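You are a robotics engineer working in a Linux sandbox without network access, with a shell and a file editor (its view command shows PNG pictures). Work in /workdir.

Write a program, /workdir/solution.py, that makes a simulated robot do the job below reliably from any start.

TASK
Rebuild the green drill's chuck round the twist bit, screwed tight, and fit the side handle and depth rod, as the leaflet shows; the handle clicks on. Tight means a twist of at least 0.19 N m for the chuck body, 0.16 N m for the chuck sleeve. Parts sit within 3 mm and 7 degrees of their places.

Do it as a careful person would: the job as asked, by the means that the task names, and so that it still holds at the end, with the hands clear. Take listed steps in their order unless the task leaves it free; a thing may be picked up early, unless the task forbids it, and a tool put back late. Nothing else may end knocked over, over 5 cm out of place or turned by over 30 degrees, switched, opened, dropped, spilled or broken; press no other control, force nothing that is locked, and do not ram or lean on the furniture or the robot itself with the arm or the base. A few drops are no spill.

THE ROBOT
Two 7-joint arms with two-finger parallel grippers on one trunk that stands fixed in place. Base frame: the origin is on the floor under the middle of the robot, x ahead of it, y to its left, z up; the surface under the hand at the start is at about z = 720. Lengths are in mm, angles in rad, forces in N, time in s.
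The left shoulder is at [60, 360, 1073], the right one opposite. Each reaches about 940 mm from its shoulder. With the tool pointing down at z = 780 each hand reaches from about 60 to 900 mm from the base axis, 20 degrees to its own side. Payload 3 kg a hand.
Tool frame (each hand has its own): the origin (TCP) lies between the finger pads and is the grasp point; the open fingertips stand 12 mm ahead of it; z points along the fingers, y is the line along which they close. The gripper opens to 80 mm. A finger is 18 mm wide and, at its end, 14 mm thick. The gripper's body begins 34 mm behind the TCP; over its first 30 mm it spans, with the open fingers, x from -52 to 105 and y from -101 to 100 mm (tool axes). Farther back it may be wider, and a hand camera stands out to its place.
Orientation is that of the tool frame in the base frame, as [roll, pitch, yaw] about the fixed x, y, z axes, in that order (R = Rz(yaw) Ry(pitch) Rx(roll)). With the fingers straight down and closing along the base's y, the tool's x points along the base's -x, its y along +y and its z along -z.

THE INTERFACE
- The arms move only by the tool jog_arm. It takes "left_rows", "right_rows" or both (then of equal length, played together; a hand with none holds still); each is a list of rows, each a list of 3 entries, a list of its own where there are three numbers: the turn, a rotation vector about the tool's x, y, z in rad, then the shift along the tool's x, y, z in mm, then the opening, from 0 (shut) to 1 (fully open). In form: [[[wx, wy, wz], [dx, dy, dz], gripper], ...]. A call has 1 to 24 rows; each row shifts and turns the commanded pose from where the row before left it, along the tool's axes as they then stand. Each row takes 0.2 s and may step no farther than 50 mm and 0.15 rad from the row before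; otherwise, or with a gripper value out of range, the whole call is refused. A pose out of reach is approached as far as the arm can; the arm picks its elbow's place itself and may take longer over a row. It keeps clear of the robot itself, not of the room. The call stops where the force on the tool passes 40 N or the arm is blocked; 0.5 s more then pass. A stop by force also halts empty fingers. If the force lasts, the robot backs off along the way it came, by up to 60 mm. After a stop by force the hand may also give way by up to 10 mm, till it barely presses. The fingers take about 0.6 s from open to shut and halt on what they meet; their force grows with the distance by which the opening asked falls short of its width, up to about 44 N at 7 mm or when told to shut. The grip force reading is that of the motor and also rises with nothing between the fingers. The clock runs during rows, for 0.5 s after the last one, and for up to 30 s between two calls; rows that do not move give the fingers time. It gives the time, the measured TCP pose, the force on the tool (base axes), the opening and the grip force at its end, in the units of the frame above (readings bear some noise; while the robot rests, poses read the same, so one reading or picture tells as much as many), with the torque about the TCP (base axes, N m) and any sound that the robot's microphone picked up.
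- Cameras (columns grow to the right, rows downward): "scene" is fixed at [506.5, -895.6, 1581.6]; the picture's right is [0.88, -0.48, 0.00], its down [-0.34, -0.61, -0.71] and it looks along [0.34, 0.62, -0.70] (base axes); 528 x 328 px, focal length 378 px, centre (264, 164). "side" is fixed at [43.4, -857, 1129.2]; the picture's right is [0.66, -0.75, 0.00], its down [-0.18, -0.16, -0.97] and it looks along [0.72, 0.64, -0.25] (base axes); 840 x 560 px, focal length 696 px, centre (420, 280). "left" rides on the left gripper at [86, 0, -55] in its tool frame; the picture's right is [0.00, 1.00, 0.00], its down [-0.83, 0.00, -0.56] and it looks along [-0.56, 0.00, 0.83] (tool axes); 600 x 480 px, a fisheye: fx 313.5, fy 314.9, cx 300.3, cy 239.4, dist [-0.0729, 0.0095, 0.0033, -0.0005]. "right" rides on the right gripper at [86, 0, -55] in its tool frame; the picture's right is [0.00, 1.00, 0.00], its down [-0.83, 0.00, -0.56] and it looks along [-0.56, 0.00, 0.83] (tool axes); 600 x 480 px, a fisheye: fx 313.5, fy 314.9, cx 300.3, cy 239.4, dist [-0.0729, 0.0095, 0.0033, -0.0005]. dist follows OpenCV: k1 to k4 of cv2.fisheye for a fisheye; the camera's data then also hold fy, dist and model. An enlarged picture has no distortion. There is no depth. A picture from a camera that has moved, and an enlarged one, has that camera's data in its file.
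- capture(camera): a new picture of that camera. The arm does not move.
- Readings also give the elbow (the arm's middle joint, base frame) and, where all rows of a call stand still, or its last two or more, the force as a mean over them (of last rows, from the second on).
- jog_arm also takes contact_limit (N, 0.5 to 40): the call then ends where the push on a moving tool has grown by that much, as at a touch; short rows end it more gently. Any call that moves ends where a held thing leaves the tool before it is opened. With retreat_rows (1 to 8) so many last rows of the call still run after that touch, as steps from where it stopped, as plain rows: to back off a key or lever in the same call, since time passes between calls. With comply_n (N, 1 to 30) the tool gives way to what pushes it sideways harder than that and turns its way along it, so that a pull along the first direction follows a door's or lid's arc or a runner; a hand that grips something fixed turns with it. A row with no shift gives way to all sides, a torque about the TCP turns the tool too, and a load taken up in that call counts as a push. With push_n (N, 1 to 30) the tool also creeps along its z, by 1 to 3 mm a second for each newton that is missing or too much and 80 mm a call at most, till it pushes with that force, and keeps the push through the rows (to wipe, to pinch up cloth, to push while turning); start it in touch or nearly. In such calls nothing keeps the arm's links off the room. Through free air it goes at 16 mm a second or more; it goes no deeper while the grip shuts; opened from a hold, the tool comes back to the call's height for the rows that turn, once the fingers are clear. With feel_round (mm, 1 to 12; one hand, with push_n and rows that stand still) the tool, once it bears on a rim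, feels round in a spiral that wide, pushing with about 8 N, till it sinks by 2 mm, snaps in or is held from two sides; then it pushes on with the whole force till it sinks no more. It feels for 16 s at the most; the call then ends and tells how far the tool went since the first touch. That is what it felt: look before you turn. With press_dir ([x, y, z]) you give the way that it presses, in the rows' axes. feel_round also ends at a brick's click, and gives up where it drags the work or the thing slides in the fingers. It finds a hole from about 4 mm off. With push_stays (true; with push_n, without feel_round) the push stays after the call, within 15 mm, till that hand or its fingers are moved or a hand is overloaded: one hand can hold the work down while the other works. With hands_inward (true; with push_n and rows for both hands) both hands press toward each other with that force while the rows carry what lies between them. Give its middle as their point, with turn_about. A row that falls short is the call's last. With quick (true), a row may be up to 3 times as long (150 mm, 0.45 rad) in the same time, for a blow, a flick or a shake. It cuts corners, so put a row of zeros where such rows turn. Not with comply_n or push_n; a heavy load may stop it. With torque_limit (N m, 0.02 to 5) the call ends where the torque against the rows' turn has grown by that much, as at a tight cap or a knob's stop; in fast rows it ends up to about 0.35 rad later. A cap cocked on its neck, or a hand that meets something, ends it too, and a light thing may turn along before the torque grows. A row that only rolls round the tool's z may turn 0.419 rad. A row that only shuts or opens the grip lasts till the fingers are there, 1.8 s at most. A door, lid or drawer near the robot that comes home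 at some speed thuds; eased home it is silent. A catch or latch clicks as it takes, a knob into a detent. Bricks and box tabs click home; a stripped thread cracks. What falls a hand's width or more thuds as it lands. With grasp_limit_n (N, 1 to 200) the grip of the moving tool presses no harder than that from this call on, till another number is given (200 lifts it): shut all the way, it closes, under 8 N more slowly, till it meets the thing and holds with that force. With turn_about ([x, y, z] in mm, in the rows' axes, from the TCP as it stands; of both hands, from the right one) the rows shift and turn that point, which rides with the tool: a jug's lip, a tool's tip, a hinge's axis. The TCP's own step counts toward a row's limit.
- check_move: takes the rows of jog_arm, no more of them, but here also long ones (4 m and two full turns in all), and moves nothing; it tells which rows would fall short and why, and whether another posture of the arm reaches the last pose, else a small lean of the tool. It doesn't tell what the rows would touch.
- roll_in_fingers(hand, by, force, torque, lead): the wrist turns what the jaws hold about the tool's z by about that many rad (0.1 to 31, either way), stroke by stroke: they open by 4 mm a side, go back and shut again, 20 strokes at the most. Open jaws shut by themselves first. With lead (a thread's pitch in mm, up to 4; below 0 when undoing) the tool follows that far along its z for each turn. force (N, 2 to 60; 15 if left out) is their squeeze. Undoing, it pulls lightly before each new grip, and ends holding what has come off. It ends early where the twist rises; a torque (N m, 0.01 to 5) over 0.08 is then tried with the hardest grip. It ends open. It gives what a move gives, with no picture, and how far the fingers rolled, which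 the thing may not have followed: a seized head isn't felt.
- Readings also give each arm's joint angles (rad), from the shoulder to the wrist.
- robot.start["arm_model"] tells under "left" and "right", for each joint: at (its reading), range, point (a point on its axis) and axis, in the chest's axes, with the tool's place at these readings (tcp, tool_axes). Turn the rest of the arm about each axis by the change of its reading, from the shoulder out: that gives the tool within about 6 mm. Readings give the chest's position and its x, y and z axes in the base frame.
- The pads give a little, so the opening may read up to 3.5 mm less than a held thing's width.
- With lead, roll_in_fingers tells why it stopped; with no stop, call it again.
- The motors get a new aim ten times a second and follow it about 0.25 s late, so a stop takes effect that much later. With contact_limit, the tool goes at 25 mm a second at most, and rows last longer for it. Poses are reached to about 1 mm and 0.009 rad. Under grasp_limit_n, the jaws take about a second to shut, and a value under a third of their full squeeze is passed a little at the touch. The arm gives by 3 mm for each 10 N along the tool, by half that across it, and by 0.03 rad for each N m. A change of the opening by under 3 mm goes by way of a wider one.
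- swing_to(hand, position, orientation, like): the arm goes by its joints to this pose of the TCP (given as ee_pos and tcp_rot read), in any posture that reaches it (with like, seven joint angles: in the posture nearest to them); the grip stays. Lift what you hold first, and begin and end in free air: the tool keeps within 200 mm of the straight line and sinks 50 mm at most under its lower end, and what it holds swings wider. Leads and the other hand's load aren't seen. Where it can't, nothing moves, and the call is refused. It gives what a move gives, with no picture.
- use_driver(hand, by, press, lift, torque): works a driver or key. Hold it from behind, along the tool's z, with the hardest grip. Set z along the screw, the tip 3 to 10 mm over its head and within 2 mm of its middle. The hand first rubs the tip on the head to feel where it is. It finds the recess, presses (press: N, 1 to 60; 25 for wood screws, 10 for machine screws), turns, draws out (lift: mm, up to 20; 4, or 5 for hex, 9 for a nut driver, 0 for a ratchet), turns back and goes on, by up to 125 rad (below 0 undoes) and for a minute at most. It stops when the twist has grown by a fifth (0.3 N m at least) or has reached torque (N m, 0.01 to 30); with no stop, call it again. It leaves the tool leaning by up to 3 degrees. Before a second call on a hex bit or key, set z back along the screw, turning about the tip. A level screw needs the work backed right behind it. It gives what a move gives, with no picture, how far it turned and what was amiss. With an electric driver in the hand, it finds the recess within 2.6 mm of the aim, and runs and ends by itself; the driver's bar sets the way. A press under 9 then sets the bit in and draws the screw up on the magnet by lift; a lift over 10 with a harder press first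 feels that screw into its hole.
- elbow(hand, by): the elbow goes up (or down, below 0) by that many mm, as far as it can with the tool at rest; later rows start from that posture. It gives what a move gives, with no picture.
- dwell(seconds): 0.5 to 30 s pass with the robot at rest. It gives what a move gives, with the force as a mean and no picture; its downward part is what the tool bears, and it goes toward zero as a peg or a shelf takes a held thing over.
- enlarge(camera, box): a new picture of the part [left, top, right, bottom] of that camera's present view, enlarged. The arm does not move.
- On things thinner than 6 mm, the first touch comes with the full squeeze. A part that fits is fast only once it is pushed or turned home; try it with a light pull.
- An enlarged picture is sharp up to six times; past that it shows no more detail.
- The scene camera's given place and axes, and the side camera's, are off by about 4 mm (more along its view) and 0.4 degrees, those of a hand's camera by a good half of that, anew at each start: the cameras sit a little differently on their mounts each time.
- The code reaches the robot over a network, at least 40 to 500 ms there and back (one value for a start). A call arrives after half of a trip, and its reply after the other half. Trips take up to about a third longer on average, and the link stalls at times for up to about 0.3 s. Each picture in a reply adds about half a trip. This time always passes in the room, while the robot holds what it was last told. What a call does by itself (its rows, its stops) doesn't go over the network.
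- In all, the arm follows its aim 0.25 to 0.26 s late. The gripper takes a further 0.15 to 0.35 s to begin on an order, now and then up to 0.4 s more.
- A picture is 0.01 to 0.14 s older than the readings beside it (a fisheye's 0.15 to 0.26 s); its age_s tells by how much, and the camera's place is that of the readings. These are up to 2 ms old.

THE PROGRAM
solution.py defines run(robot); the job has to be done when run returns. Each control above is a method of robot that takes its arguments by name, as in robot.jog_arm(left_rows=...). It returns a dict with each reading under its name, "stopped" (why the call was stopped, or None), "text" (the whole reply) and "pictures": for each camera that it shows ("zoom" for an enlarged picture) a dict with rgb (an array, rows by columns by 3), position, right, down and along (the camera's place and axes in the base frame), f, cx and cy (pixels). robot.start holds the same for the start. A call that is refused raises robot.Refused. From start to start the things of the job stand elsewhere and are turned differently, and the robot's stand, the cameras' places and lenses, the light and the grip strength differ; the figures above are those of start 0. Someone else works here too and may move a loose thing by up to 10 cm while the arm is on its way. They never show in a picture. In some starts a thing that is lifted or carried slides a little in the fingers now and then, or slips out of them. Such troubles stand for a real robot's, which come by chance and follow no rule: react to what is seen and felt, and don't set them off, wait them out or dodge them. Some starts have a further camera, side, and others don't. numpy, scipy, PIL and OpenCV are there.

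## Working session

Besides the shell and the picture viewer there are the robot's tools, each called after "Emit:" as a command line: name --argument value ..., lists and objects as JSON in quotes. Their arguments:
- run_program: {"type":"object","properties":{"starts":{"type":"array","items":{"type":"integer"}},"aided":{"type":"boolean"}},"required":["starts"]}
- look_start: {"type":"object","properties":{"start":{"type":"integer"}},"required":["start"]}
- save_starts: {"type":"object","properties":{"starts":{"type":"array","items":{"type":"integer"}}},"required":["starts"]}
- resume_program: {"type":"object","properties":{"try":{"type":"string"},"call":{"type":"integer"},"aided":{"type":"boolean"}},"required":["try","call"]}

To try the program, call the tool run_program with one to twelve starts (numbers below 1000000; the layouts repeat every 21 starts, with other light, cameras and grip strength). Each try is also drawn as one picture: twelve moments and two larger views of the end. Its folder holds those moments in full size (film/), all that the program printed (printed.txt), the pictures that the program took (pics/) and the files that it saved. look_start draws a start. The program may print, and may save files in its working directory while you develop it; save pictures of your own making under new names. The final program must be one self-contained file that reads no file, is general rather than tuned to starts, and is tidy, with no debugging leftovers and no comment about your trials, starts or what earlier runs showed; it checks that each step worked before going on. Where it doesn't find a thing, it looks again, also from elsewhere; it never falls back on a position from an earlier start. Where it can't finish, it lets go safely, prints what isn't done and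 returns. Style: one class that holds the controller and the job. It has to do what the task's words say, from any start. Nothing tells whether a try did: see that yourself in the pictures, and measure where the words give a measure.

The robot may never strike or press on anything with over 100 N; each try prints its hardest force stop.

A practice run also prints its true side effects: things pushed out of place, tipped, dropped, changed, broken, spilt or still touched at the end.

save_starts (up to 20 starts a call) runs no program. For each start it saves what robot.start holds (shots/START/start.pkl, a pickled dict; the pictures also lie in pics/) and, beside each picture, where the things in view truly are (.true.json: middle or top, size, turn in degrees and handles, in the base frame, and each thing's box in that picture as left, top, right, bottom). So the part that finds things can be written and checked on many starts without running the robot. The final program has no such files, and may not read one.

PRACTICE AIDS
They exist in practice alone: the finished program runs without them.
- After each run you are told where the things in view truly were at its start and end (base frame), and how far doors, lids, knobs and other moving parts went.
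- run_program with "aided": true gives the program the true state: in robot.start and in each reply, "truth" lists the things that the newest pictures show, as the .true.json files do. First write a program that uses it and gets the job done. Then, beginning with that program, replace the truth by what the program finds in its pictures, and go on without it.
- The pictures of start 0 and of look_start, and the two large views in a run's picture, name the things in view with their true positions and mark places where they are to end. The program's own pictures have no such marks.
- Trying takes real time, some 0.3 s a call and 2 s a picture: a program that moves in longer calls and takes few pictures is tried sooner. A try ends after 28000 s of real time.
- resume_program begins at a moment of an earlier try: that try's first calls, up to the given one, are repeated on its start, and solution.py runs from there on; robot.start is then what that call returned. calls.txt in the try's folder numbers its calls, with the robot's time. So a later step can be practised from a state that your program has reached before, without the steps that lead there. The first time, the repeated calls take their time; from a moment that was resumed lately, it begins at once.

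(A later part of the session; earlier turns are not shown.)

```bash
cd /workdir; cat pl.sh; awk '/^#29[0-9] /{f=1} /^#38[0-9] /{f=0} f' runs/023_start1/log.txt | cut -c1-250
```

```text
#!/bin/bash
# compact log view: pl.sh run from to
sed -E 's/stops so far: [0-9]+, the hardest at [0-9]+ N( \| )?//; s/jog_arm //; s/_rows//; s/, press_dir: \[[^]]*\]//; s/ M=\[[^,]*, [^,]*, ([^]]*)\]/ Mz=\1/; s/contact_limit/cl/; s/stopped in row ([0-9]+) \([a-z]+ hand\)/STOP\1/; s/: the force on the tool changed by as much as was asked.*$/ CONTACT/; s/\{(right|left): /{\1 /' runs/$1/printed.txt | grep -v -E '\{(right|left) 1\}' | sed -n "$2,$3p" | cut -c1-${4:-260}
#291 t=586.7 travel<park  right=24 p=[498.1 -363.3 1031.7] F=[-0.2 0.1 -0.1] Mz=0.03 w=15.2 cpu4.4 
#292 t=588.0 travel<park  right=4 p=[480.9 -380.9 1033.2] F=[0.1 -0.2 0.0] Mz=0.0 w=15.2  
#293 t=593.5 travel<take  left=22 p=[824.8 231.6 815.4] F=[-0.9 -0.3 0.8] Mz=0.0 w=28.0  
#294 t=594.6 take<fetch  left=3 cl=5 p=[824.9 232.9 800.2] F=[-0.8 0.6 -0.2] Mz=0.02 w=28.0  
#295 t=596.0 grip<take  left=1 grasp_limit_n=200 p=[824.6 232.8 800.0] F=[-2.5 -0.4 -0.5] Mz=0.01 w=5.3  
#296 t=598.7 fetch<fit_bit  left=11 p=[824.5 231.8 841.7] F=[0.2 0.3 0.1] Mz=0.0 w=5.3  
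#297 t=603.1 travel<hover  left=24 p=[651.0 158.4 943.3] F=[-1.2 -1.5 1.8] Mz=0.07 w=0.1  heard: thud | stopped in row 15: the held thing left the tool; the commanded pose is now the measured one
>>> 297 Trouble: the twist bit slipped out of the fingers.
#298 t=604.6 grip<back_off  left=1 grasp_limit_n=200 p=[651.9 161.1 941.7] F=[-0.2 0.3 0.1] Mz=0.04 w=10.1  
#299 t=608.3 travel<look_over  left=15 p=[552.1 157.7 933.7] F=[-0.1 0.3 -0.3] Mz=-0.02 w=0.1  
#302 t=612.8 travel<near_views  left=7 p=[665.2 168.2 791.8] F=[-0.1 -0.8 -0.1] Mz=-0.02 w=79.9  
#305 t=618.3 travel<near_views  left=18 p=[666.3 166.3 792.2] F=[0.0 -0.7 0.8] Mz=0.02 w=79.9  
  fit 307 <genexpr> BIT [680.12 124.96 722.94] yaw-73.7 tilt90.0 share=0.76 err[ 0.1  3.6 -0.1] true yaw-164.0 tilt90 z[719.0, 727.0]
>>> 307 rough 0.3418619 0.064073786
  plan twist bit left grip 4 at [672. 152. 735.  29.   8.  -0. -74.] to [ 778.  -18. 1027.  -59.  -11.    0.  -80.] True 1.23 0.81 cpu2.6
#308 t=625.3 travel<take  left=10 p=[672.0 153.0 767.9] F=[0.3 0.3 0.7] Mz=-0.01 w=28.7 cpu3.3 
  fit 310 take BIT [654.77 210.88 722.8 ] yaw-73.9 tilt90.0 share=0.62 err[ 0.6  0.2 -0.2] true yaw-164.0 tilt90 z[719.0, 727.0]
#311 t=627.5 settle<take  left=1 p=[671.7 147.9 766.8] F=[-0.1 0.2 -0.7] Mz=0.04 w=28.7  
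#312 t=628.2 settle<take  left=1 p=[673.0 148.6 767.0] F=[-0.3 0.1 1.0] Mz=-0.03 w=28.7  
#313 t=630.0 take<fetch  left=6 cl=5 p=[672.2 147.7 739.0] F=[0.5 0.7 -0.8] Mz=0.01 w=28.7  
#314 t=632.1 take<fetch  left=8 cl=2 p=[673.5 148.4 735.1] F=[0.2 1.1 0.3] Mz=0.0 w=28.7  stopped in row 8: CONTACT
#315 t=633.5 grip<take  left=1 grasp_limit_n=200 p=[673.5 148.3 735.2] F=[0.2 -0.6 -0.6] Mz=-0.05 w=4.5  
#316 t=635.0 fetch<fit_bit  left=5 p=[673.5 149.6 779.4] F=[-1.3 0.3 -1.4] Mz=0.01 w=4.5  
#317 t=641.0 travel<hover  left=22 p=[651.3 -18.9 1074.5] F=[-0.4 0.6 -0.5] Mz=-0.01 w=4.6  
#318 t=646.4 travel<side_views  right=23 p=[780.1 -301.2 1052.5] F=[-0.3 -0.2 0.6] Mz=0.0 w=80.1  
  fit 320 side_views BODY [779.62 -30.1  940.36] yaw70.4 tilt0.0 share=0.66 err[-0.4 -0.1 -4.1] true yaw70.0 tilt0 z[944.0, 977.0]
  fit 323 check_hold BIT [ 653.33  -27.95 1009.78] yaw100.9 tilt3.1 share=0.79 err[-0.3  0.6  0.2] true yaw-120.0 tilt0 z[1009.0, 1102.0]
#324 t=654.1 travel<park  right=23 p=[479.8 -381.0 1034.1] F=[0.1 0.1 0.0] Mz=0.0 w=80.1  
#325 t=656.4 travel<hover  left=6 p=[777.9 -17.7 1071.4] F=[0.3 -0.5 0.2] Mz=-0.02 w=4.6  
#326 t=657.2 settle<insert  left=1 p=[777.5 -17.5 1063.1] F=[-0.5 0.2 -1.0] Mz=0.02 w=4.6  
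#327 t=658.7 insert<fit_bit  left=21 cl=3 p=[777.8 -17.4 1058.1] F=[-0.2 -0.1 1.1] Mz=-0.01 w=4.6  stopped in row 5: CONTACT
#328 t=660.1 press<insert  left=4 push_n=8 p=[778.0 -17.4 1057.7] F=[-0.7 0.9 8.9] Mz=0.0 w=4.6  
#329 t=676.9 press<insert  left=4 push_n=8 feel_round=3 p=[776.9 -17.5 1055.7] F=[0.3 1.6 8.2] Mz=0.0 w=4.6  the left tool went since the first touch: [-1.0 -0.7 -2.1]
#330 t=693.6 press<insert  left=4 push_n=8 feel_round=3 p=[777.9 -19.7 1053.6] F=[-0.6 0.7 8.1] Mz=0.03 w=4.6  the left tool went since the first touch: [1.1 -2.2 -2.1]
#331 t=710.4 press<insert  left=4 push_n=8 feel_round=3 p=[777.3 -17.5 1050.4] F=[-1.2 0.7 7.5] Mz=-0.03 w=4.6  the left tool went since the first touch: [-0.6 2.3 -3.2]
>>> 331 Trouble: the twist bit does not go in.
#332 t=711.6 back_off  left=3 cl=15 p=[777.3 -17.3 1060.8] F=[0.0 -0.3 -0.1] Mz=-0.01 w=4.6  
#333 t=712.7 back_off  left=3 cl=15 p=[777.9 -17.3 1075.9] F=[0.6 -0.6 -0.2] Mz=-0.02 w=4.6  
#334 t=715.1 travel<hover  left=6 p=[652.2 -18.0 1071.3] F=[0.4 -1.0 -0.1] Mz=0.0 w=4.6  
#335 t=720.7 travel<side_views  right=23 p=[780.1 -301.8 1053.4] F=[0.1 -0.3 -1.2] Mz=0.0 w=80.1  
  fit 337 side_views BODY [779.67 -30.1  941.05] yaw70.4 tilt0.0 share=0.63 err[-0.3 -0.1 -3.4] true yaw70.0 tilt0 z[944.0, 977.0]
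  fit 340 check_hold BIT [ 654.29  -29.97 1006.92] yaw100.1 tilt0.2 share=0.77 err[-0.7  1.2 -7.6] true yaw-124.0 tilt3 z[1014.0, 1108.0]
#341 t=728.3 travel<park  right=23 p=[479.8 -381.4 1033.8] F=[-0.4 0.5 0.4] Mz=-0.06 w=80.1  
#342 t=730.4 travel<hover  left=6 p=[777.7 -18.4 1073.8] F=[-0.9 -0.2 -0.2] Mz=0.03 w=4.6  
#343 t=731.4 settle<insert  left=2 p=[778.2 -19.2 1062.6] F=[-0.8 -0.1 -0.6] Mz=0.02 w=4.6  
#344 t=732.2 settle<insert  left=1 p=[778.2 -18.0 1061.2] F=[0.0 0.2 0.5] Mz=0.0 w=4.6  
#345 t=732.9 settle<insert  left=1 p=[778.4 -17.7 1062.1] F=[-0.3 -0.2 -0.3] Mz=0.04 w=4.6  
#346 t=733.8 settle<insert  left=1 p=[777.4 -18.1 1062.1] F=[0.2 -0.1 0.0] Mz=0.0 w=4.6  
#347 t=737.8 insert<fit_bit  left=20 cl=3 p=[777.5 -18.7 1034.2] F=[-1.5 0.2 1.0] Mz=-0.03 w=4.6  stopped in row 17: CONTACT
#348 t=739.2 press<insert  left=4 push_n=8 p=[777.6 -19.0 1034.0] F=[-1.5 -0.2 7.3] Mz=0.02 w=4.6  
#349 t=755.9 press<insert  left=4 push_n=8 feel_round=3 p=[776.1 -17.2 1030.3] F=[-0.6 0.1 6.0] Mz=-0.05 w=4.6  the left tool went since the first touch: [-1.4 1.6 -3.6]
#350 t=757.3 press<fit_bit  left=4 push_n=10 p=[776.2 -16.8 1030.2] F=[0.2 0.4 9.9] Mz=0.02 w=4.6  
#351 t=758.9 grip<let_go  left=1 grasp_limit_n=200 p=[776.3 -16.3 1030.3] F=[-0.1 0.0 0.0] Mz=-0.04 w=21.8  
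#352 t=760.0 lift<let_go  left=3 p=[775.8 -18.3 1046.2] F=[0.2 0.2 -0.3] Mz=0.0 w=21.8  
  fit 354 sits BIT [779.31 -30.24 960.27] yaw100.4 tilt0.0 share=0.63 err[507.3 -15.2 979.8] true yaw64.0 tilt57 z[-2.0, 56.0]
  plan chuck sleeve right grip 0 at [ 640. -173.  739.   51.    9.   -0.  -80.] to [781. -35. 979.  51.   9.  -0. -80.] True 1.13 0.81 cpu5.3
#355 t=772.3 travel<park  left=24 p=[496.6 358.6 1035.6] F=[-0.6 -0.1 0.1] Mz=0.03 w=21.8 cpu5.8 
#356 t=773.7 travel<park  left=4 p=[480.5 379.9 1035.5] F=[-0.3 -0.2 0.1] Mz=0.0 w=21.8  
#357 t=775.4 park<travel swing_to hand=left p=[480.0 379.9 1033.2] F=[-0.1 0.1 0.9] Mz=0.0 w=21.8  
#358 t=781.0 travel<take  right=24 p=[638.6 -176.0 775.4] F=[-0.3 -0.4 0.3] Mz=-0.02 w=63.8  
#359 t=782.0 travel<take  right=2 p=[640.1 -171.9 771.5] F=[0.0 0.2 0.4] Mz=0.0 w=63.8  
  fit 361 take SLEEVE [ 637.15 -167.87  720.19] yaw-80.0 tilt0.0 share=0.90 err[0.2 0.1 0.2] true yaw-172.0 tilt0 z[720.0, 756.0]
#362 t=784.2 settle<take  right=1 p=[638.6 -172.3 771.3] F=[1.5 1.1 -0.3] Mz=-0.02 w=63.8  
#363 t=785.0 settle<take  right=1 p=[638.8 -172.3 771.4] F=[-0.3 0.5 0.5] Mz=0.01 w=63.8  
#364 t=785.8 settle<take  right=1 p=[638.0 -172.6 770.1] F=[0.2 0.0 0.7] Mz=0.0 w=63.8  
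#365 t=786.5 settle<take  right=1 p=[637.7 -172.6 770.2] F=[0.6 -0.9 0.0] Mz=0.03 w=63.8  
#366 t=788.5 take<fetch  right=7 cl=5 p=[637.2 -172.7 738.3] F=[0.4 0.1 0.1] Mz=0.01 w=63.8  
#367 t=790.5 grip<take  right=1 grasp_limit_n=200 p=[637.5 -172.8 738.7] F=[-0.1 0.1 0.3] Mz=0.0 w=42.1  
#368 t=792.1 fetch<set_sleeve  right=5 p=[637.8 -172.4 785.1] F=[0.1 -0.8 -1.8] Mz=0.01 w=42.1  
  fit 370 check_hold SLEEVE [ 636.78 -167.55  766.23] yaw-79.9 tilt0.2 share=0.97 err[-0.3  0.4  0.2] true yaw-172.0 tilt0 z[766.0, 802.0]
#371 t=800.3 travel<hover  right=22 p=[782.1 -33.9 1082.1] F=[-0.1 0.0 -1.5] Mz=-0.03 w=42.1 cpu2.1 
#372 t=801.1 settle<set_sleeve  right=1 p=[780.3 -36.4 1079.0] F=[0.2 -1.3 -1.1] Mz=-0.02 w=42.1  
#373 t=801.9 settle<set_sleeve  right=1 p=[780.9 -34.7 1078.4] F=[0.8 -0.1 -0.7] Mz=0.0 w=42.1  
#374 t=802.6 settle<set_sleeve  right=1 p=[781.0 -34.8 1078.1] F=[-0.2 0.6 -1.5] Mz=0.02 w=42.1  
#375 t=805.6 set_sleeve  right=12 cl=5 p=[780.4 -35.1 1019.3] F=[-0.2 -0.2 -1.2] Mz=0.01 w=42.1  
#376 t=806.7 settle<insert  right=1 p=[781.7 -35.0 1017.3] F=[-0.3 0.4 -1.8] Mz=0.0 w=42.1  
#377 t=807.4 settle<insert  right=1 p=[781.3 -34.9 1015.7] F=[0.4 0.4 -2.0] Mz=0.02 w=42.1  
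#378 t=810.7 insert<set_sleeve  right=20 cl=3 p=[781.2 -34.9 994.2] F=[0.2 0.8 -1.4] Mz=0.02 w=42.1  stopped in row 14: CONTACT
#379 t=812.1 press<insert  right=4 push_n=8 p=[781.3 -34.7 981.9] F=[-1.0 2.7 0.3] Mz=0.01 w=42.1  
```

```bash
cd /workdir && cat build.sh ed.py solution.py && wc a.py b.py && head -c 29000 a.py
```

```text
#!/bin/bash
cd /workdir; cat a.py b.py > main.py; python -m pyflakes main.py 2>/dev/null; python -c "import main"
def sub(s,old,new):
    assert s.count(old)==1,(s.count(old),old)
    return s.replace(old,new)
def between(s,start,end,new):
    i=s.index(start); j=s.index(end,i); return s[:i]+new+s[j:]
a=open('/workdir/a.py').read(); b=open('/workdir/b.py').read()
def save(a,b):
    open('/workdir/a.py','w').write(a); open('/workdir/b.py','w').write(b)
import sys; sys.path.insert(0,'/workdir')
import dev
def run(robot):
    dev.go(robot)
  690  4879 34754 a.py
  849  5609 46727 b.py
 1539 10488 81481 total
"""Rebuilds the drill's chuck round the twist bit and fits the side handle and the depth rod.

Lengths are in mm and angles in rad. A pose is a 4 x 4 matrix; a hold is the pose of a part in the
tool's frame. Things are found as patches in the hand cameras' pictures and measured by fitting
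their edges. A part that no hand can take straight to its place is set down and gripped anew.
"""
from functools import partial
from itertools import islice, product
from types import SimpleNamespace as Record

import cv2
import numpy as np
from scipy.sparse.csgraph import shortest_path
from scipy.spatial import ConvexHull, cKDTree
from scipy.spatial.transform import Rotation as Rot

DEG = np.pi / 180
UP = np.array([0.0, 0.0, 1.0])
DOWN = np.diag([-1.0, 1.0, -1.0])
SIDE = {'right': 1, 'left': -1}
TABLE = 720.0
PAD = 3.8                   # the pads' middle along the tool's z
LEAST_ROOM = 3.0            # what the hand keeps from things that it is not to touch


# ---------------------------------------------------------------- poses

def pose(p=(0, 0, 0), turn=(0, 0, 0)):
    T = np.eye(4)
    T[:3, :3] = turn if np.ndim(turn) == 2 else Rot.from_rotvec(turn).as_matrix()
    T[:3, 3] = p
    return T


def upright(p=(0, 0, 0), yaw=0.0):
    return pose(p, yaw * UP)


def inv(T):
    return np.linalg.inv(T)


def apply(T, X):
    return np.asarray(X, float) @ T[:3, :3].T + T[:3, 3]


def shifted(T, by):
    return pose(by) @ T


def raised(T, by):
    return shifted(T, by * UP)


def turned(T, centre, turn):
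    return pose(centre, turn) @ shifted(T, -np.asarray(centre))


def yaw_of(T):
    return np.arctan2(T[1, 0], T[0, 0])


def wrap(a, period=2 * np.pi):
    return (a + period / 2) % period - period / 2


def gap(A, B):
    """The distance and the angle between two poses."""
    return np.linalg.norm(A[:3, 3] - B[:3, 3]), Rot.from_matrix(A[:3, :3].T @ B[:3, :3]).magnitude()


def swing(a, b):
    """The shortest turn from the direction a to the direction b, as a rotation vector."""
    axis = np.cross(a, b)
    size = np.linalg.norm(axis)
    return (axis / size if size > 1e-9 else np.array([0.0, 1.0, 0.0])) * np.arctan2(size, np.dot(a, b))


def tool_at(p, yaw=0.0, lean=0.0, back=PAD):
    """A tool pose with p between the pads. The camera sits opposite to yaw; the fingers lean toward yaw."""
    R = Rot.from_euler('ZY', [yaw, -lean]).as_matrix() @ DOWN
    return pose(np.asarray(p, float) - back * R[:, 2], R)


def wrist_yaw(hand, T):
    """The yaw of one or more tool poses, within that wrist's range."""
    middle = SIDE[hand] * 62 * DEG
    return middle + wrap(np.arctan2(-T[..., 1, 0] - T[..., 0, 1], T[..., 1, 1] - T[..., 0, 0]) - middle)


def split(hand, T):
    """A tool pose as position, lean (a rotation vector) and yaw."""
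    return np.r_[T[:3, 3], swing(-UP, T[:3, 2]), wrist_yaw(hand, T)]


def line(hand, A, B, step, turn, eased=False):
    """The poses after A on the straight way to B; if eased, they close up toward both ends."""
    a = split(hand, A)
    d = split(hand, B) - a
    n = max(np.linalg.norm(d[:3]) / step, (np.linalg.norm(d[3:6]) + abs(d[6])) / turn, 0.1)
    n = int(np.ceil(1.5 * n + 1 if eased else n))
    s = np.arange(1, n + 1) / n
    s = s * s * (3 - 2 * s) if eased else s
    return [pose(v[:3], v[3:6]) @ upright(yaw=v[6]) @ pose(turn=DOWN) for v in a + np.outer(s, d)]


# ---------------------------------------------------------------- shapes
# A shape has convex solids, whose outline is seen, and marks: edges on its faces. An edge is
# sampled as rows of point, direction and the normal of its face.

def lathe(*profile, at=(0, 0)):
    a = np.arange(48) * np.pi / 24
    return np.vstack([np.c_[at[0] + r * np.cos(a), at[1] + r * np.sin(a), np.full(48, z)] for r, z in profile])


def mirrored(*corners):
    return np.array([(x, s * y, z) for x, y, z in corners for s in (-1, 1)], float)


def block(lo, hi):
    return np.array(list(product(*zip(lo, hi))), float)


def circle(r, z, n, at=(0, 0), flank=False, normal=UP):
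    a = (np.arange(n) + 0.5) * 2 * np.pi / n
    out = np.c_[np.cos(a), np.sin(a), np.zeros(n)]
    return np.c_[r * out + (*at, z), np.cross(UP, out), out if flank else np.tile(normal, (n, 1))]


def segment(a, b, n, normal=UP):
    a, b = np.array(a, float), np.array(b, float)
    along = np.linspace(0.15, 0.85, n)[:, None]
    return np.c_[a + along * (b - a), np.tile(np.r_[(b - a) / np.linalg.norm(b - a), normal], (n, 1))]


def polygon(corners, n, normal=UP):
    return np.vstack([segment(a, b, n, normal) for a, b in zip(corners, np.roll(corners, -1, 0))])


def rectangle(lo, hi, z, n, flank=False):
    E = polygon([(lo[0], lo[1], z), (hi[0], lo[1], z), (hi[0], hi[1], z), (lo[0], hi[1], z)], n)
    return np.c_[E[:, :6], np.cross(E[:, 3:6], UP)] if flank else E


def creases(solid, step):
    hull, found = ConvexHull(solid), []
    for i, k in np.ndindex(hull.neighbors.shape):
        a, b = solid[np.delete(hull.simplices[i], k)]
        n, m = hull.equations[[i, hull.neighbors[i, k]], :3]
        if i < hull.neighbors[i, k] and n @ m < 0.98 and np.linalg.norm(a - b) > 2.5:
            found.append(segment(a, b, int(np.linalg.norm(a - b) / step), n + m))
    return np.vstack(found)


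def shape(solids=(), marks=(), step=1.5, floor=-np.inf):
    """step: the spacing of the outline's samples; floor: the height under which it is hidden."""
    marks = np.vstack(marks) if len(marks) else np.zeros((0, 9))
    points = np.vstack([*solids, marks[:, :3]])
    return Record(solids=list(solids), marks=marks, step=step, floor=floor, points=points,
                  middle=(points.min(0) + points.max(0)) / 2, size=np.ptp(points, axis=0).max(),
                  long_axis=np.ptp(points, axis=0).argmax())


def sunk(form, depth):
    """A shape that stands that deep in a hole."""
    return shape(form.solids, step=form.step, floor=depth + 1) if depth else form


def finger_edges(width, side):
    ends = np.array([[(7.91, 9.6, 10.22), (8.49, 9.41, -4.6)], [(9.04, 8.1, -4.82), (-8.88, 8.1, -4.87)],
                     [(8.51, 0, -4.6), (8.49, 9.41, -4.6)], [(-8.46, -0.11, -4.88), (-8.88, 8.1, -4.87)],
                     [(5.85, -0.21, 12.33), (8.34, 14.18, 10.8)], [(8.34, 14.18, 10.8), (8.21, 14.45, -5.25)]])
    return np.vstack([segment(a, b, 14, (1, 0, 0)) for a, b in (ends + (0, width / 2, 0)) * (1, side, 1)])


def finger_solids(width):
    """The fingers and the near part of the gripper's body, as the hand's camera sees them."""
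    w = width / 2
    tip = block((-9.3, w - 0.5, -5.5), (9.3, w + 15, 12.8))
    shank = np.vstack([block((-9.5, w + 7.5, -5), (9.5, w + 17, -5)), block((-12, w + 15, -36), (12, w + 32, -22))])
    return [s * (1, side, 1) for s in (tip, shank) for side in (-1, 1)] + [block((-25, -60, -60), (25, 60, -34))]


def hand_boxes(width):
    """Boxes round the two fingertips, the fingers, the gripper's body, its camera and the wrist, in the tool's frame."""
    w = width / 2
    finger = np.array([[(-8.5, w, -5), (8.5, w + 14.5, 12.3)], [(-9.5, w + 8, -13), (9.5, w + 21, -5)],
                       [(-10, w + 10, -34), (10, w + 27, -13)]])
    rest = [[(-25, -103, -112), (25, 103, -34)], [(-30, -70, -112), (30, 70, -60)],
            [(-15, 40, -130), (15, 103, -112)], [(-52, -22, -90), (-25, 22, -46)],
            [(72, -16, -90), (96, 16, -49.5)], [(96, -16, -90), (111, 16, -64)], [(25, -10, -108), (74, 10, -70)],
            [(0, -70, -152), (55, -20, -108)], [(25, -92, -152), (80, -45, -108)], [(-47, -24, -280), (47, 24, -108)],
            [(-24, -47, -280), (24, 47, -108)], [(-37, -37, -280), (37, 37, -108)]]
    return np.array([np.sort(box * (1, side, 1), 0) for box in finger for side in (-1, 1)] + rest)


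# The drill's frame lies on top of its collar, with x along the pistol grip.
NOSE_HEIGHT = 220.0
LANE, TABLE_EDGE = -125.0, -250.0       # along the drill's y: the open strip in front of it, and where the table ends
NOSE = shape(marks=[circle(4.9, 16.9, 24), circle(8.9, 3.85, 30, flank=True), circle(8.9, 0, 24, flank=True),
                    circle(19.55, 0, 60, flank=True), circle(21.4, -1.8, 60, flank=True),
                    circle(21.4, -21.9, 60, flank=True), circle(26.9, -21.9, 50, flank=True)])
PLATE = block((-71, -58, -220), (188, 73, -204))
PLATE_SCREWS = [(175, -45), (-56, -45), (175, 59), (-56, 59)]
DRILL = shape(marks=[np.delete(rectangle(PLATE[0], PLATE[-1], -204, 24), np.s_[48:72], 0), NOSE.marks[::3],
                     *[circle(5, -203, 10, at) for at in PLATE_SCREWS[:3]]])
DRILL_BULK = [lathe((9, 0), (5, 17)), lathe((27, -22), (21.4, 0)),
              lathe((28, -22), (38, -60), (42, -85), (42, -204)), block((30, -24, -204), (160, 24, -135)),
              block((-45, 33, -204), (45, 60, -60)), block((65, 20, -204), (180, 72, -160))]

# The leaflet's frame lies in the middle of its lower edge, with y toward its back.
PAGE = np.array([(-210, 0, 0), (210, 0, 0), (210, 134, 265), (-210, 134, 265)], float)
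LEAFLET = shape(marks=[polygon(PAGE, 30, (0, -0.89, 0.45))])
LEAFLET_BULK = np.vstack([PAGE, PAGE[:2] + (0, 193, 0)])

# Each part's frame lies in the middle of its foot (the handle's: under its ring, x toward the lug).
RING_TOP, LUG = 18.3, 39.8
HANDLE = shape(
    [lathe((28.85, 0), (28.85, RING_TOP)), block((27, -7.4, 0), (47.5, 7.4, RING_TOP)),
     block((-46, -9, 0), (-27, 9, RING_TOP)),
     lathe((10, 42), (14.9, 48), (14.9, 134), (12, 138))[:, ::-1] * (-1, 1, 1) + (0, 0, 15)],
    [circle(21.65, RING_TOP, 60), circle(3.3, RING_TOP, 16, (LUG, 0)),
     circle(21.65, 0, 60, normal=-UP), circle(3.3, 0, 16, (LUG, 0), normal=-UP)], step=3)

BODY_TOP, SLOT, SLOT_DEPTH = 33.0, 9.15, 15.0
SLOTS = [rectangle((4.86, -3.3), (13.44, 3.3), BODY_TOP, 7) @ np.kron(np.eye(3), upright(yaw=k * 120 * DEG)[:3, :3])
         for k in range(3)]
FACE = shape(marks=[circle(3.3, BODY_TOP, 20), circle(14.3, BODY_TOP, 36), *SLOTS])
BODY = shape([lathe((18.4, 0), (19.4, 1), (19.4, 8)), lathe((15.2, 8), (15.2, 32), (14.3, BODY_TOP))],
             [FACE.marks[:56]], step=2)

SLEEVE = shape([lathe((20.5, 0), (21.3, 1.5), (21.3, 21), (14.06, 36))],
               [circle(10.67, 36, 40), circle(14.06, 36, 40)], step=2)

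JAW = shape([mirrored((3, 2, 0), (-3, 2, 0), (4, 3, 1.2), (-4, 3, 1.2), (4, 3, 16), (-4, 3, 16)),
             mirrored((4, 3, 16), (4, 3, 18.3), (-3.6, 3, 16), (-6, 0.8, 16), (-0.6, 3, 30.7), (-3.6, 3, 30.7),
                      (-6, 0.8, 30.7), (-1.25, 2.3, 32), (-2.5, 2.3, 32), (-4.9, 0.6, 32))], step=0.6)
CREASED_JAW = shape(JAW.solids, [creases(solid, 0.9) for solid in JAW.solids], JAW.step)

FLUTED = 0.1                # the least flicker of brightness along the bit's flutes
BIT = shape([lathe((2.6, 0), (2.87, 0.5), (2.87, 91), (0.3, 93))], step=1.2)
ROD = shape([lathe((2.6, 0), (2.96, 0.5), (2.96, 124.5), (2.6, 125)), lathe((7.5, 30), (7.5, 42))], step=1.2)

# The rack's frame lies in the middle of its top, with x along the rows of holes.
RACK_HEIGHT = 34.0
RACK_BULK = block((-85, -45, -RACK_HEIGHT), (85, 45, 0))
HOLES = [(-50, -25, -9), (0, -25, -9), (50, -25, -9), (0, 25, -28), (60, 25, -29)]
RACK_SCREWS = [(75, 0), (-75, 0)]
BURR = lathe((3, 0), (3, 32), at=(-60, 25))
RACK = shape([solid + hole for form, hole in zip((JAW, JAW, JAW, BIT, ROD), HOLES) for solid in form.solids],
             [rectangle(RACK_BULK[0], RACK_BULK[-1], 0, 24), rectangle(RACK_BULK[0], RACK_BULK[-1], -RACK_HEIGHT, 20, True),
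              *[circle(4.5, 1, 10, at) for at in RACK_SCREWS]], step=4, floor=1)


def edges(form, eye, hiders=()):
    """The edges of a shape that are seen from eye: rows of point and direction."""
    look = form.middle - eye
    look /= np.linalg.norm(look)
    right = np.cross(look, (0.31, 0.52, 0.79))
    right /= np.linalg.norm(right)
    plane = np.c_[right, np.cross(look, right)]

    def flat(X):
        return (X - eye) @ plane / np.maximum((X - eye) @ look, 1)[:, None]

    def outside(E, hull):
        return (flat(E[:, :3]) @ hull.equations[:, :2].T + hull.equations[:, 2]).max(1) > 1e-3

    hulls = [ConvexHull(flat(s)) for s in form.solids]
    found = [form.marks[((eye - form.marks[:, :3]) * form.marks[:, 6:]).sum(1) > 0, :6]]
    for solid, hull in zip(form.solids, hulls):
        corner = solid[hull.vertices]
        side = np.roll(corner, -1, 0) - corner
        length = np.linalg.norm(side, axis=1)
        s = np.arange(form.step / 2, length.sum(), form.step)
        i = np.searchsorted(np.cumsum(length), s)
        along = side[i] / length[i, None]
        E = np.c_[corner[i] + along * (s - np.cumsum(length)[i] + length[i])[:, None], along]
        for other in hulls:
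            if other is not hull:
                E = E[outside(E, other)]
        found.append(E[E[:, 2] > form.floor])
    E = np.vstack(found)
    for solid in hiders:
        E = E[outside(E, ConvexHull(flat(solid)))]
    return E


# ---------------------------------------------------------------- fitting shapes to pictures

def view_of(picture, camera, hiders=()):
    """A picture with its lens, its camera's pose and the solids that may hide a part of it."""
    return Record(log=cv2.GaussianBlur(np.log(picture['rgb'].astype(np.float32) + 12), (0, 0), 1), camera=camera,
                  f=(picture['f'], picture.get('fy') or picture['f']), dist=picture.get('dist'),
                  centre=(picture['cx'], picture['cy']), hiders=list(hiders), maps={})


def pixels(view, x, y, z):
    """The column and the row of points that are given in the camera's frame."""
    scale = 1 / np.maximum(z, 1)
    if view.dist is not None:
        r = np.hypot(x, y) * scale + 1e-9
        scale = scale * np.arctan(r) * np.polyval([*view.dist[::-1], 1], np.arctan(r) ** 2) / r
    return x * scale * view.f[0] + view.centre[0], y * scale * view.f[1] + view.centre[1]


def project(view, X):
    return np.stack(pixels(view, *np.moveaxis(apply(inv(view.camera), X), -1, 0)), -1)


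def seen_edges(view, form, T):
    hiders = [apply(inv(T), s) for s in view.hiders]
    return edges(form, apply(inv(T), view.camera[:3, 3]), hiders)


def in_picture(view, E, T):
    """Where edges lie in a picture, their normals, and which of them are inside it."""
    uv = project(view, apply(T, E[:, :3]))
    along = project(view, apply(T, E[:, :3] + 0.05 * E[:, 3:])) - uv
    along /= np.linalg.norm(along, axis=1, keepdims=True) + 1e-12
    inside = ((uv > 4) & (uv < np.array(view.log.shape[1::-1]) - 4)).all(1)
    return uv, along[:, ::-1] * (1, -1), inside


def scale_at(view, form, T):
    return view.f[0] / np.linalg.norm(apply(T, form.middle) - view.camera[:3, 3])


def nearest_edges(view, uv, normal, reach):
    """The offset along each normal to the best edge within reach pixels, and that edge's strength."""
    s = np.arange(-int(reach) - 2, int(reach) + 3.0)
    across = np.linspace(-3, 3, 5)[:, None] * (normal[:, None, None, ::-1] * (1, -1))
    at = (uv[:, None, None] + s[:, None, None] * normal[:, None, None] + across - 0.5).astype(np.float32)
    at = at.reshape(len(uv), -1, 2)
    colour = cv2.remap(view.log, at[..., 0], at[..., 1], cv2.INTER_LINEAR, borderMode=cv2.BORDER_REPLICATE)
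    colour = colour.reshape(len(uv), len(s), 5, 3).mean(2)
    slope = np.linalg.norm(colour[:, 2:] - colour[:, :-2], axis=2)
    before, here, after = slope[:, :-2], slope[:, 1:-1], slope[:, 2:]
    merit = ((here >= before) & (here >= after)) * np.minimum(here, 0.25) * np.exp(-1.4 * (s[2:-2] / reach) ** 2)
    best = np.arange(len(uv)), merit.argmax(1)
    a, b, c = before[best], here[best], after[best]
    offset = s[2:-2][best[1]] + np.clip(0.5 * (a - c) / (a - 2 * b + c - 1e-9), -0.5, 0.5)
    return offset, (merit[best] > 0) * np.clip((b - 0.02) / 0.06, 0, 1)


def fit(views, form, T, spread, about=None, reaches=(1.2, 0.8, 0.5, 0.3, 0.2)):
    """Refines the pose T of a shape. spread: how far it may be off (shift, turn) in the frame about.

    Returns the pose and the share of the shape's edges that the pictures bear out."""
    about = upright(apply(T, form.middle)) if about is None else about
    spread = np.asarray(spread, float)

    def placed(x):
        return about @ pose(*(x * spread).reshape(2, 3)) @ inv(about) @ T

    x, share = np.zeros(6), 0.0
    for reach in reaches:
        found = []
        for view in views:
            E = seen_edges(view, form, placed(x))
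            uv, normal, inside = in_picture(view, E, placed(x))
            if inside.sum() >= 8:
                E, uv, normal = E[inside], uv[inside], normal[inside]
                far = max(3.0, reach * scale_at(view, form, T))
                slope = [((project(view, apply(placed(x + 1e-3 * e), E[:, :3])) - uv) * normal).sum(1) for e in np.eye(6)]
                found.append((1e3 * np.transpose(slope), *nearest_edges(view, uv, normal, far), np.full(len(E), far)))
        if not found:
            return T, 0.0
        J, miss, weight, size = map(np.concatenate, zip(*found))
        step = np.zeros(6)
        for _ in range(12):
            w = 0.3 * weight / (1 + (4 * (miss - J @ step) / size) ** 2) ** 1.5
            step = np.linalg.solve(J.T @ (J * w[:, None]) + np.eye(6), J.T @ (w * miss) - x)
        x = x + step
        share = np.mean(np.minimum(2 * weight, 1) * (abs(miss - J @ step) < 0.6 * size))
    return placed(x), share


def edge_maps(view, blur):
    """How clear an edge each pixel of a blurred picture shows, for each of 12 directions; the rim reads 0."""
    if blur not in view.maps:
        soft = cv2.GaussianBlur(view.log, (0, 0), blur) * blur
        x, y = cv2.Sobel(soft, -1, 1, 0), cv2.Sobel(soft, -1, 0, 1)
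        products = np.stack([np.einsum('uvc,uvc->uv', *pair) for pair in ((x, x), (x, y), (y, y))])
        products[:, [0, -1]] = products[:, :, [0, -1]] = 0
        c, s = np.cos(np.arange(12) * np.pi / 12), np.sin(np.arange(12) * np.pi / 12)
        view.maps[blur] = np.tanh(abs(np.tensordot(np.float32(np.c_[c * c, 2 * c * s, s * s]), products, 1)) ** 0.5)
    return view.maps[blur]


def matches(views, form, starts, grain, *spans):
    """Each start pose, shifted by up to each span either way to where its edges match best; the best first."""
    shifts = np.zeros((1, 3))
    for span in np.array(spans, float):
        n = int(np.ceil(np.linalg.norm(span) / grain))
        shifts = (shifts[:, None] + np.linspace(-1, 1, 2 * n + 1)[:, None] * span).reshape(-1, 3)
    merit = np.zeros((len(starts), len(shifts)))
    for view in views:
        maps = edge_maps(view, max(1, round(0.6 * grain * scale_at(view, form, starts[0]))))
        moves = np.float32(shifts @ view.camera[:3, :3]).T[..., None]
        for i, T in enumerate(starts):
            E = seen_edges(view, form, T)
            E = E[in_picture(view, E, T)[2]]
            if len(E) < 8:
                continue
            E = E[::1 + len(E) // 150]
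            direction = np.round(np.arctan2(*in_picture(view, E, T)[1].T[::-1]) * 12 / np.pi).astype(int) % 12
            u, v = pixels(view, *(np.float32(apply(inv(view.camera) @ T, E[:, :3])).T[:, None] + moves))
            merit[i] += maps.take(np.ravel_multi_index((direction, v.astype(int), u.astype(int)), maps.shape, 'clip')).mean(1)
    return [shifted(starts[i], shifts[merit[i].argmax()]) for i in np.argsort(-merit.max(1))]


def search(*arguments):
    return matches(*arguments)[0]


def yawed(form, T, degrees):
    """The pose T turned about the upright through the shape's middle by each of the angles."""
    return [turned(T, apply(T, form.middle), a * DEG * UP) for a in degrees]


def search_level(views, form, T, grain, span, yaws=(0,)):
    """Searches round the pose T in its level plane."""
    return search(views, form, yawed(form, T, yaws), grain, (span, 0, 0), (0, span, 0))


# ---------------------------------------------------------------- finding things on the table

CELL = 2.0
CHART = np.stack(np.meshgrid(np.arange(500, 1000, CELL), np.arange(-680, 540, CELL), [0.0], indexing='ij'), -1)[:, :, 0]


def chart(view, z, bulk=()):
    """A wide view redrawn on the heights z, as the colour's departure from the wood's; nan where hidden."""
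    free = np.zeros(view.log.shape[:2], np.uint8)
    cv2.circle(free, tuple(int(c) for c in view.centre), int(0.98 * view.f[0]), 1, -1)
    free[int(0.85 * len(free)):] = 0
    for solid in (*view.hiders, *bulk):
        cv2.fillConvexPoly(free, cv2.convexHull(project(view, solid).astype(np.int32)), 0)
    uv = (project(view, CHART + np.multiply.outer(z, UP)) - 0.5).astype(np.float32)
    colour = cv2.remap(view.log, uv, None, cv2.INTER_LINEAR)
    colour[cv2.remap(free, uv, None, cv2.INTER_NEAREST) == 0] = np.nan
    return colour - np.nanmedian(colour[20:170], (0, 1))


def strongest(views, z, tint, size):
    """The place on the level z that is most strongly tinted over about size mm."""
    level = sum(np.clip(np.nan_to_num(chart(view, z) @ tint), 0, 0.5) for view in views)
    level = cv2.GaussianBlur(level, (0, 0), size / CELL)
    return CHART[np.unravel_index(level.argmax(), level.shape)] + z * UP


def unlike_wood(colour, shade=0.0):
    """How surely a colour, given as its departure from the wood's, is that of steel or black plastic."""
    grey = colour[..., 2] - colour[..., 0]
    return np.clip(np.maximum((grey - 0.05) / 0.1, (3 * grey - colour.mean(-1) - shade - 0.25) / 0.4), 0, 1)


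def patches(view, form, starts, bulk, ground):
    """Poses in which a part would cover a dark or grey patch of a wide view, with their scores.

    ground: for each cell of the chart, how far over the table a part would lie there; nan where it can't."""
    found, charts = [], {}
    for T in starts:
        middle = apply(T, form.middle)
        z = round(middle[2])
        if z not in charts:
            colour = chart(view, z + np.nan_to_num(ground), bulk)
            colour[np.isnan(ground)] = np.nan
            shade = cv2.medianBlur(np.clip(128 - 100 * np.nan_to_num(colour.mean(2)), 0, 255).astype(np.uint8), 61)
            charts[z] = np.nan_to_num(unlike_wood(colour, (shade - 128.0) / 100), nan=0.2).astype(np.float32)
        half = int(np.linalg.norm(np.ptp(form.points, axis=0)) / 2 / CELL) + 10
        stamp = np.zeros((2 * half + 1,) * 2, np.uint8)
        for solid in form.solids:
            corners = np.round((apply(T, solid) - middle)[:, 1::-1] / CELL + half).astype(np.int32)
            cv2.fillConvexPoly(stamp, cv2.convexHull(corners), 1)
        away = cv2.distanceTransform(1 - stamp, cv2.DIST_L2, 3) * CELL
        border = (away > 3 + 0.15 * (z - TABLE)) & (away < 12 + 0.3 * (z - TABLE))
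        score = cv2.filter2D(charts[z], -1, stamp / stamp.sum() - border / border.sum()) * ~np.isnan(ground)
        for i, k in np.argwhere((score > 0.25) & (score == cv2.dilate(score, np.ones((15, 15))))):
            found.append((score[i, k], shifted(T, CHART[i, k] - middle * (1, 1, 0) + ground[i, k] * UP)))
    return found


def colours(views, X):
    """The departure from each view's usual colour at the points X."""
    return np.array([cv2.remap(view.log, np.float32(project(view, X)[None] - 0.5), None, cv2.INTER_LINEAR,
                               borderMode=cv2.BORDER_REPLICATE)[0] - np.median(view.log[::8, ::8], (0, 1)) for view in views])


def recognise(views, part, guess, propped):
    """The pose in which near views show a part that lies about like the guess, or None.

    It lies in one of its ways to rest or, if propped, with an end on something."""
    form = CREASED_JAW if part.form is JAW else part.form
    ground, tilt = apply(guess, form.points)[:, 2].min(), 0.15 * propped
    rests = [resting(form, rest[2, :3] + slope * rest[0, :3])
             for rest in part.rests for slope in ((-0.36, -0.18, 0.18, 0.36) if propped else [0])]
    for notches, grain, span, swerve in ((1, 2, 16, 0.26), (1 / 3, 0.6, 2.4, 0.085))[:2 - propped]:
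        place = (*apply(guess, form.middle)[:2], ground - TABLE)
        starts = [P for rest in rests for P in yawed(form, shifted(rest, place), headings(part, rest, notches))
                  if not part.long or abs(np.cross(P[:3, form.long_axis], guess[:3, form.long_axis])[2]) < swerve]
        found = matches(views, form, starts, grain, (span, 0, 0), (0, span, 0))
        guess = found[0]
    spread, reaches = (2, 2, 0.3 + 20 * tilt, tilt, tilt, 0.1), (5, 3.5, 2) * propped + (1.2, 0.8, 0.5, 0.3, 0.3)
    P, share = max((fit(views, form, P, spread, reaches=reaches) for P in found[:1 + 3 * propped]), key=lambda entry: entry[1])
    P = P if propped else raised(P, (guess - P)[2, 3])
    on_wood = ground < TABLE + 2 * RACK_HEIGHT
    if share < (0.7 if form is HANDLE else 0.45 + tilt) or on_wood and unlike_wood(colours(views, apply(P, part.skin))).mean() < 0.5:
        return None
    if form is BIT:
        foot, tip = (colours(views, apply(P, np.outer(np.arange(z, z + 26, 0.5), UP))).mean(2).std(1).mean() for z in (4, 63))
        print('rough',foot,tip)
        return None if max(foot, tip) < FLUTED else P @ pose((0, 0, BIT.size), (np.pi, 0, 0)) if foot > tip else P
    return P


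# ---------------------------------------------------------------- reach and room

def postures(model, chest, hand, poses):
    """For each tool pose: how far the joints stay from their ends (-1: out of reach), and their places."""
    poses = np.array(poses)
    lo, hi = np.array(model['range']).T + [[0.06], [-0.06]]
    lo[3], lo[2], hi[2] = 0.47, -0.7, 0.7
    out = poses[:, :2, 3] - model['point'][0][:2]
    q = np.tile([0, 0.7, 0, 1.5, 0, 0.5, 0], (len(poses), 1))
    q[:, 0] = SIDE[hand] * np.arctan2(out[:, 1], out[:, 0])
    q[:, 6] = q[:, 0] - SIDE[hand] * wrist_yaw(hand, poses)
    for _ in range(30):
        q = np.clip(q, lo, hi)
        R, p, axes, points = np.tile(np.eye(3), (len(q), 1, 1)), np.tile(chest, (len(q), 1)), [], []
        for i, (axis, point) in enumerate(zip(np.array(model['axis']), np.array(model['point']))):
            axes.append(R @ axis)
            points.append(R @ point + p)
            R = R @ Rot.from_rotvec(np.outer(q[:, i] - model['at'][i], axis)).as_matrix()
            p = points[-1] - R @ point
        tcp, axes, points = R @ model['tcp'] + p, np.stack(axes, 1), np.stack(points, 1)
        turn = poses[:, :3, :3] @ np.array(model['tool_axes']) @ R.transpose(0, 2, 1)
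        miss = np.c_[(poses[:, :3, 3] - tcp) / 300, Rot.from_matrix(turn).as_rotvec()][..., None]
        reached = np.linalg.norm(miss[..., 0], axis=1) < 0.004
        if reached.all():
            break
        J = np.concatenate([np.cross(axes, tcp[:, None] - points) / 300, axes], 2)
        pull = (J @ miss)[..., 0]
        J = J * ~((q <= lo) & (pull < 0) | (q >= hi) & (pull > 0))[..., None]
        step = (J @ np.linalg.solve(J.transpose(0, 2, 1) @ J + 1e-3 * np.eye(6), miss))[..., 0]
        q = q + step / np.maximum(1, abs(step).max(1, keepdims=True) / 0.3)
    spare = np.maximum(np.minimum(q - lo, hi - q)[:, [3, 5, 6]].min(1), 0)
    return np.where(reached, spare, -1.0), points


def skin(solids, step):
    """Points on the surface of convex solids, about step apart."""
    found = []
    for solid in solids:
        for a, b, c in solid[ConvexHull(solid).simplices]:
            n = int(np.linalg.norm([b - a, c - a], axis=1).max() / step) + 2
            s, t = np.array(np.triu_indices(n + 1)) / n
            found.append(a + np.outer(s, b - a) + np.outer(1 - t, c - a))
    X = np.vstack(found)
    return X[np.unique(np.round(X / step), axis=0, return_index=True)[1]]


def distance(T, boxes, points):
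    """The least distance, up to 25 mm, from boxes that ride at T to the points; below 0 if one is inside."""
    X = apply(inv(T), points)
    X = X[((X > boxes.min((0, 1)) - 25) & (X < boxes.max((0, 1)) + 25)).all(1), None]
    beyond = np.maximum(boxes[:, 0] - X, X - boxes[:, 1])
    return np.sqrt((np.maximum(beyond, 0) ** 2).sum(2).min(initial=625)) or beyond.max(2).min()


def lowest(T, boxes):
    """The height of the lowest corner of boxes that ride at T."""
    return T[2, 3] + (boxes * T[2, :3]).min(1).sum(1).min()


def room(T, boxes, points):
    """The room that boxes have at T among the points and over the table, which they may come nearer to."""
    return min(max(0, distance(T, boxes, points)), LEAST_ROOM + (lowest(T, boxes) - TABLE) / 2.5)


def cheapest_route(nodes, length, cost):
    """The cheapest chain from the first node to the second. A leg is costed only once it looks worth it."""
    weight = np.array([[length(a, b) for b in nodes] for a in nodes])
    costed = set()
    while True:
        total, before = shortest_path(weight, indices=1, return_predecessors=True)
        if np.isinf(total[0]):
            return None
        chain = [0]
        while chain[-1] != 1:
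            chain.append(before[chain[-1]])
        legs = set(zip(chain, chain[1:])) - costed
        if not legs:
            return [nodes[i] for i in chain[1:]]
        for i, k in legs:
            weight[i, k] = weight[k, i] = weight[i, k] + cost(nodes[i], nodes[k])
            costed |= {(i, k), (k, i)}


# ------------------
```

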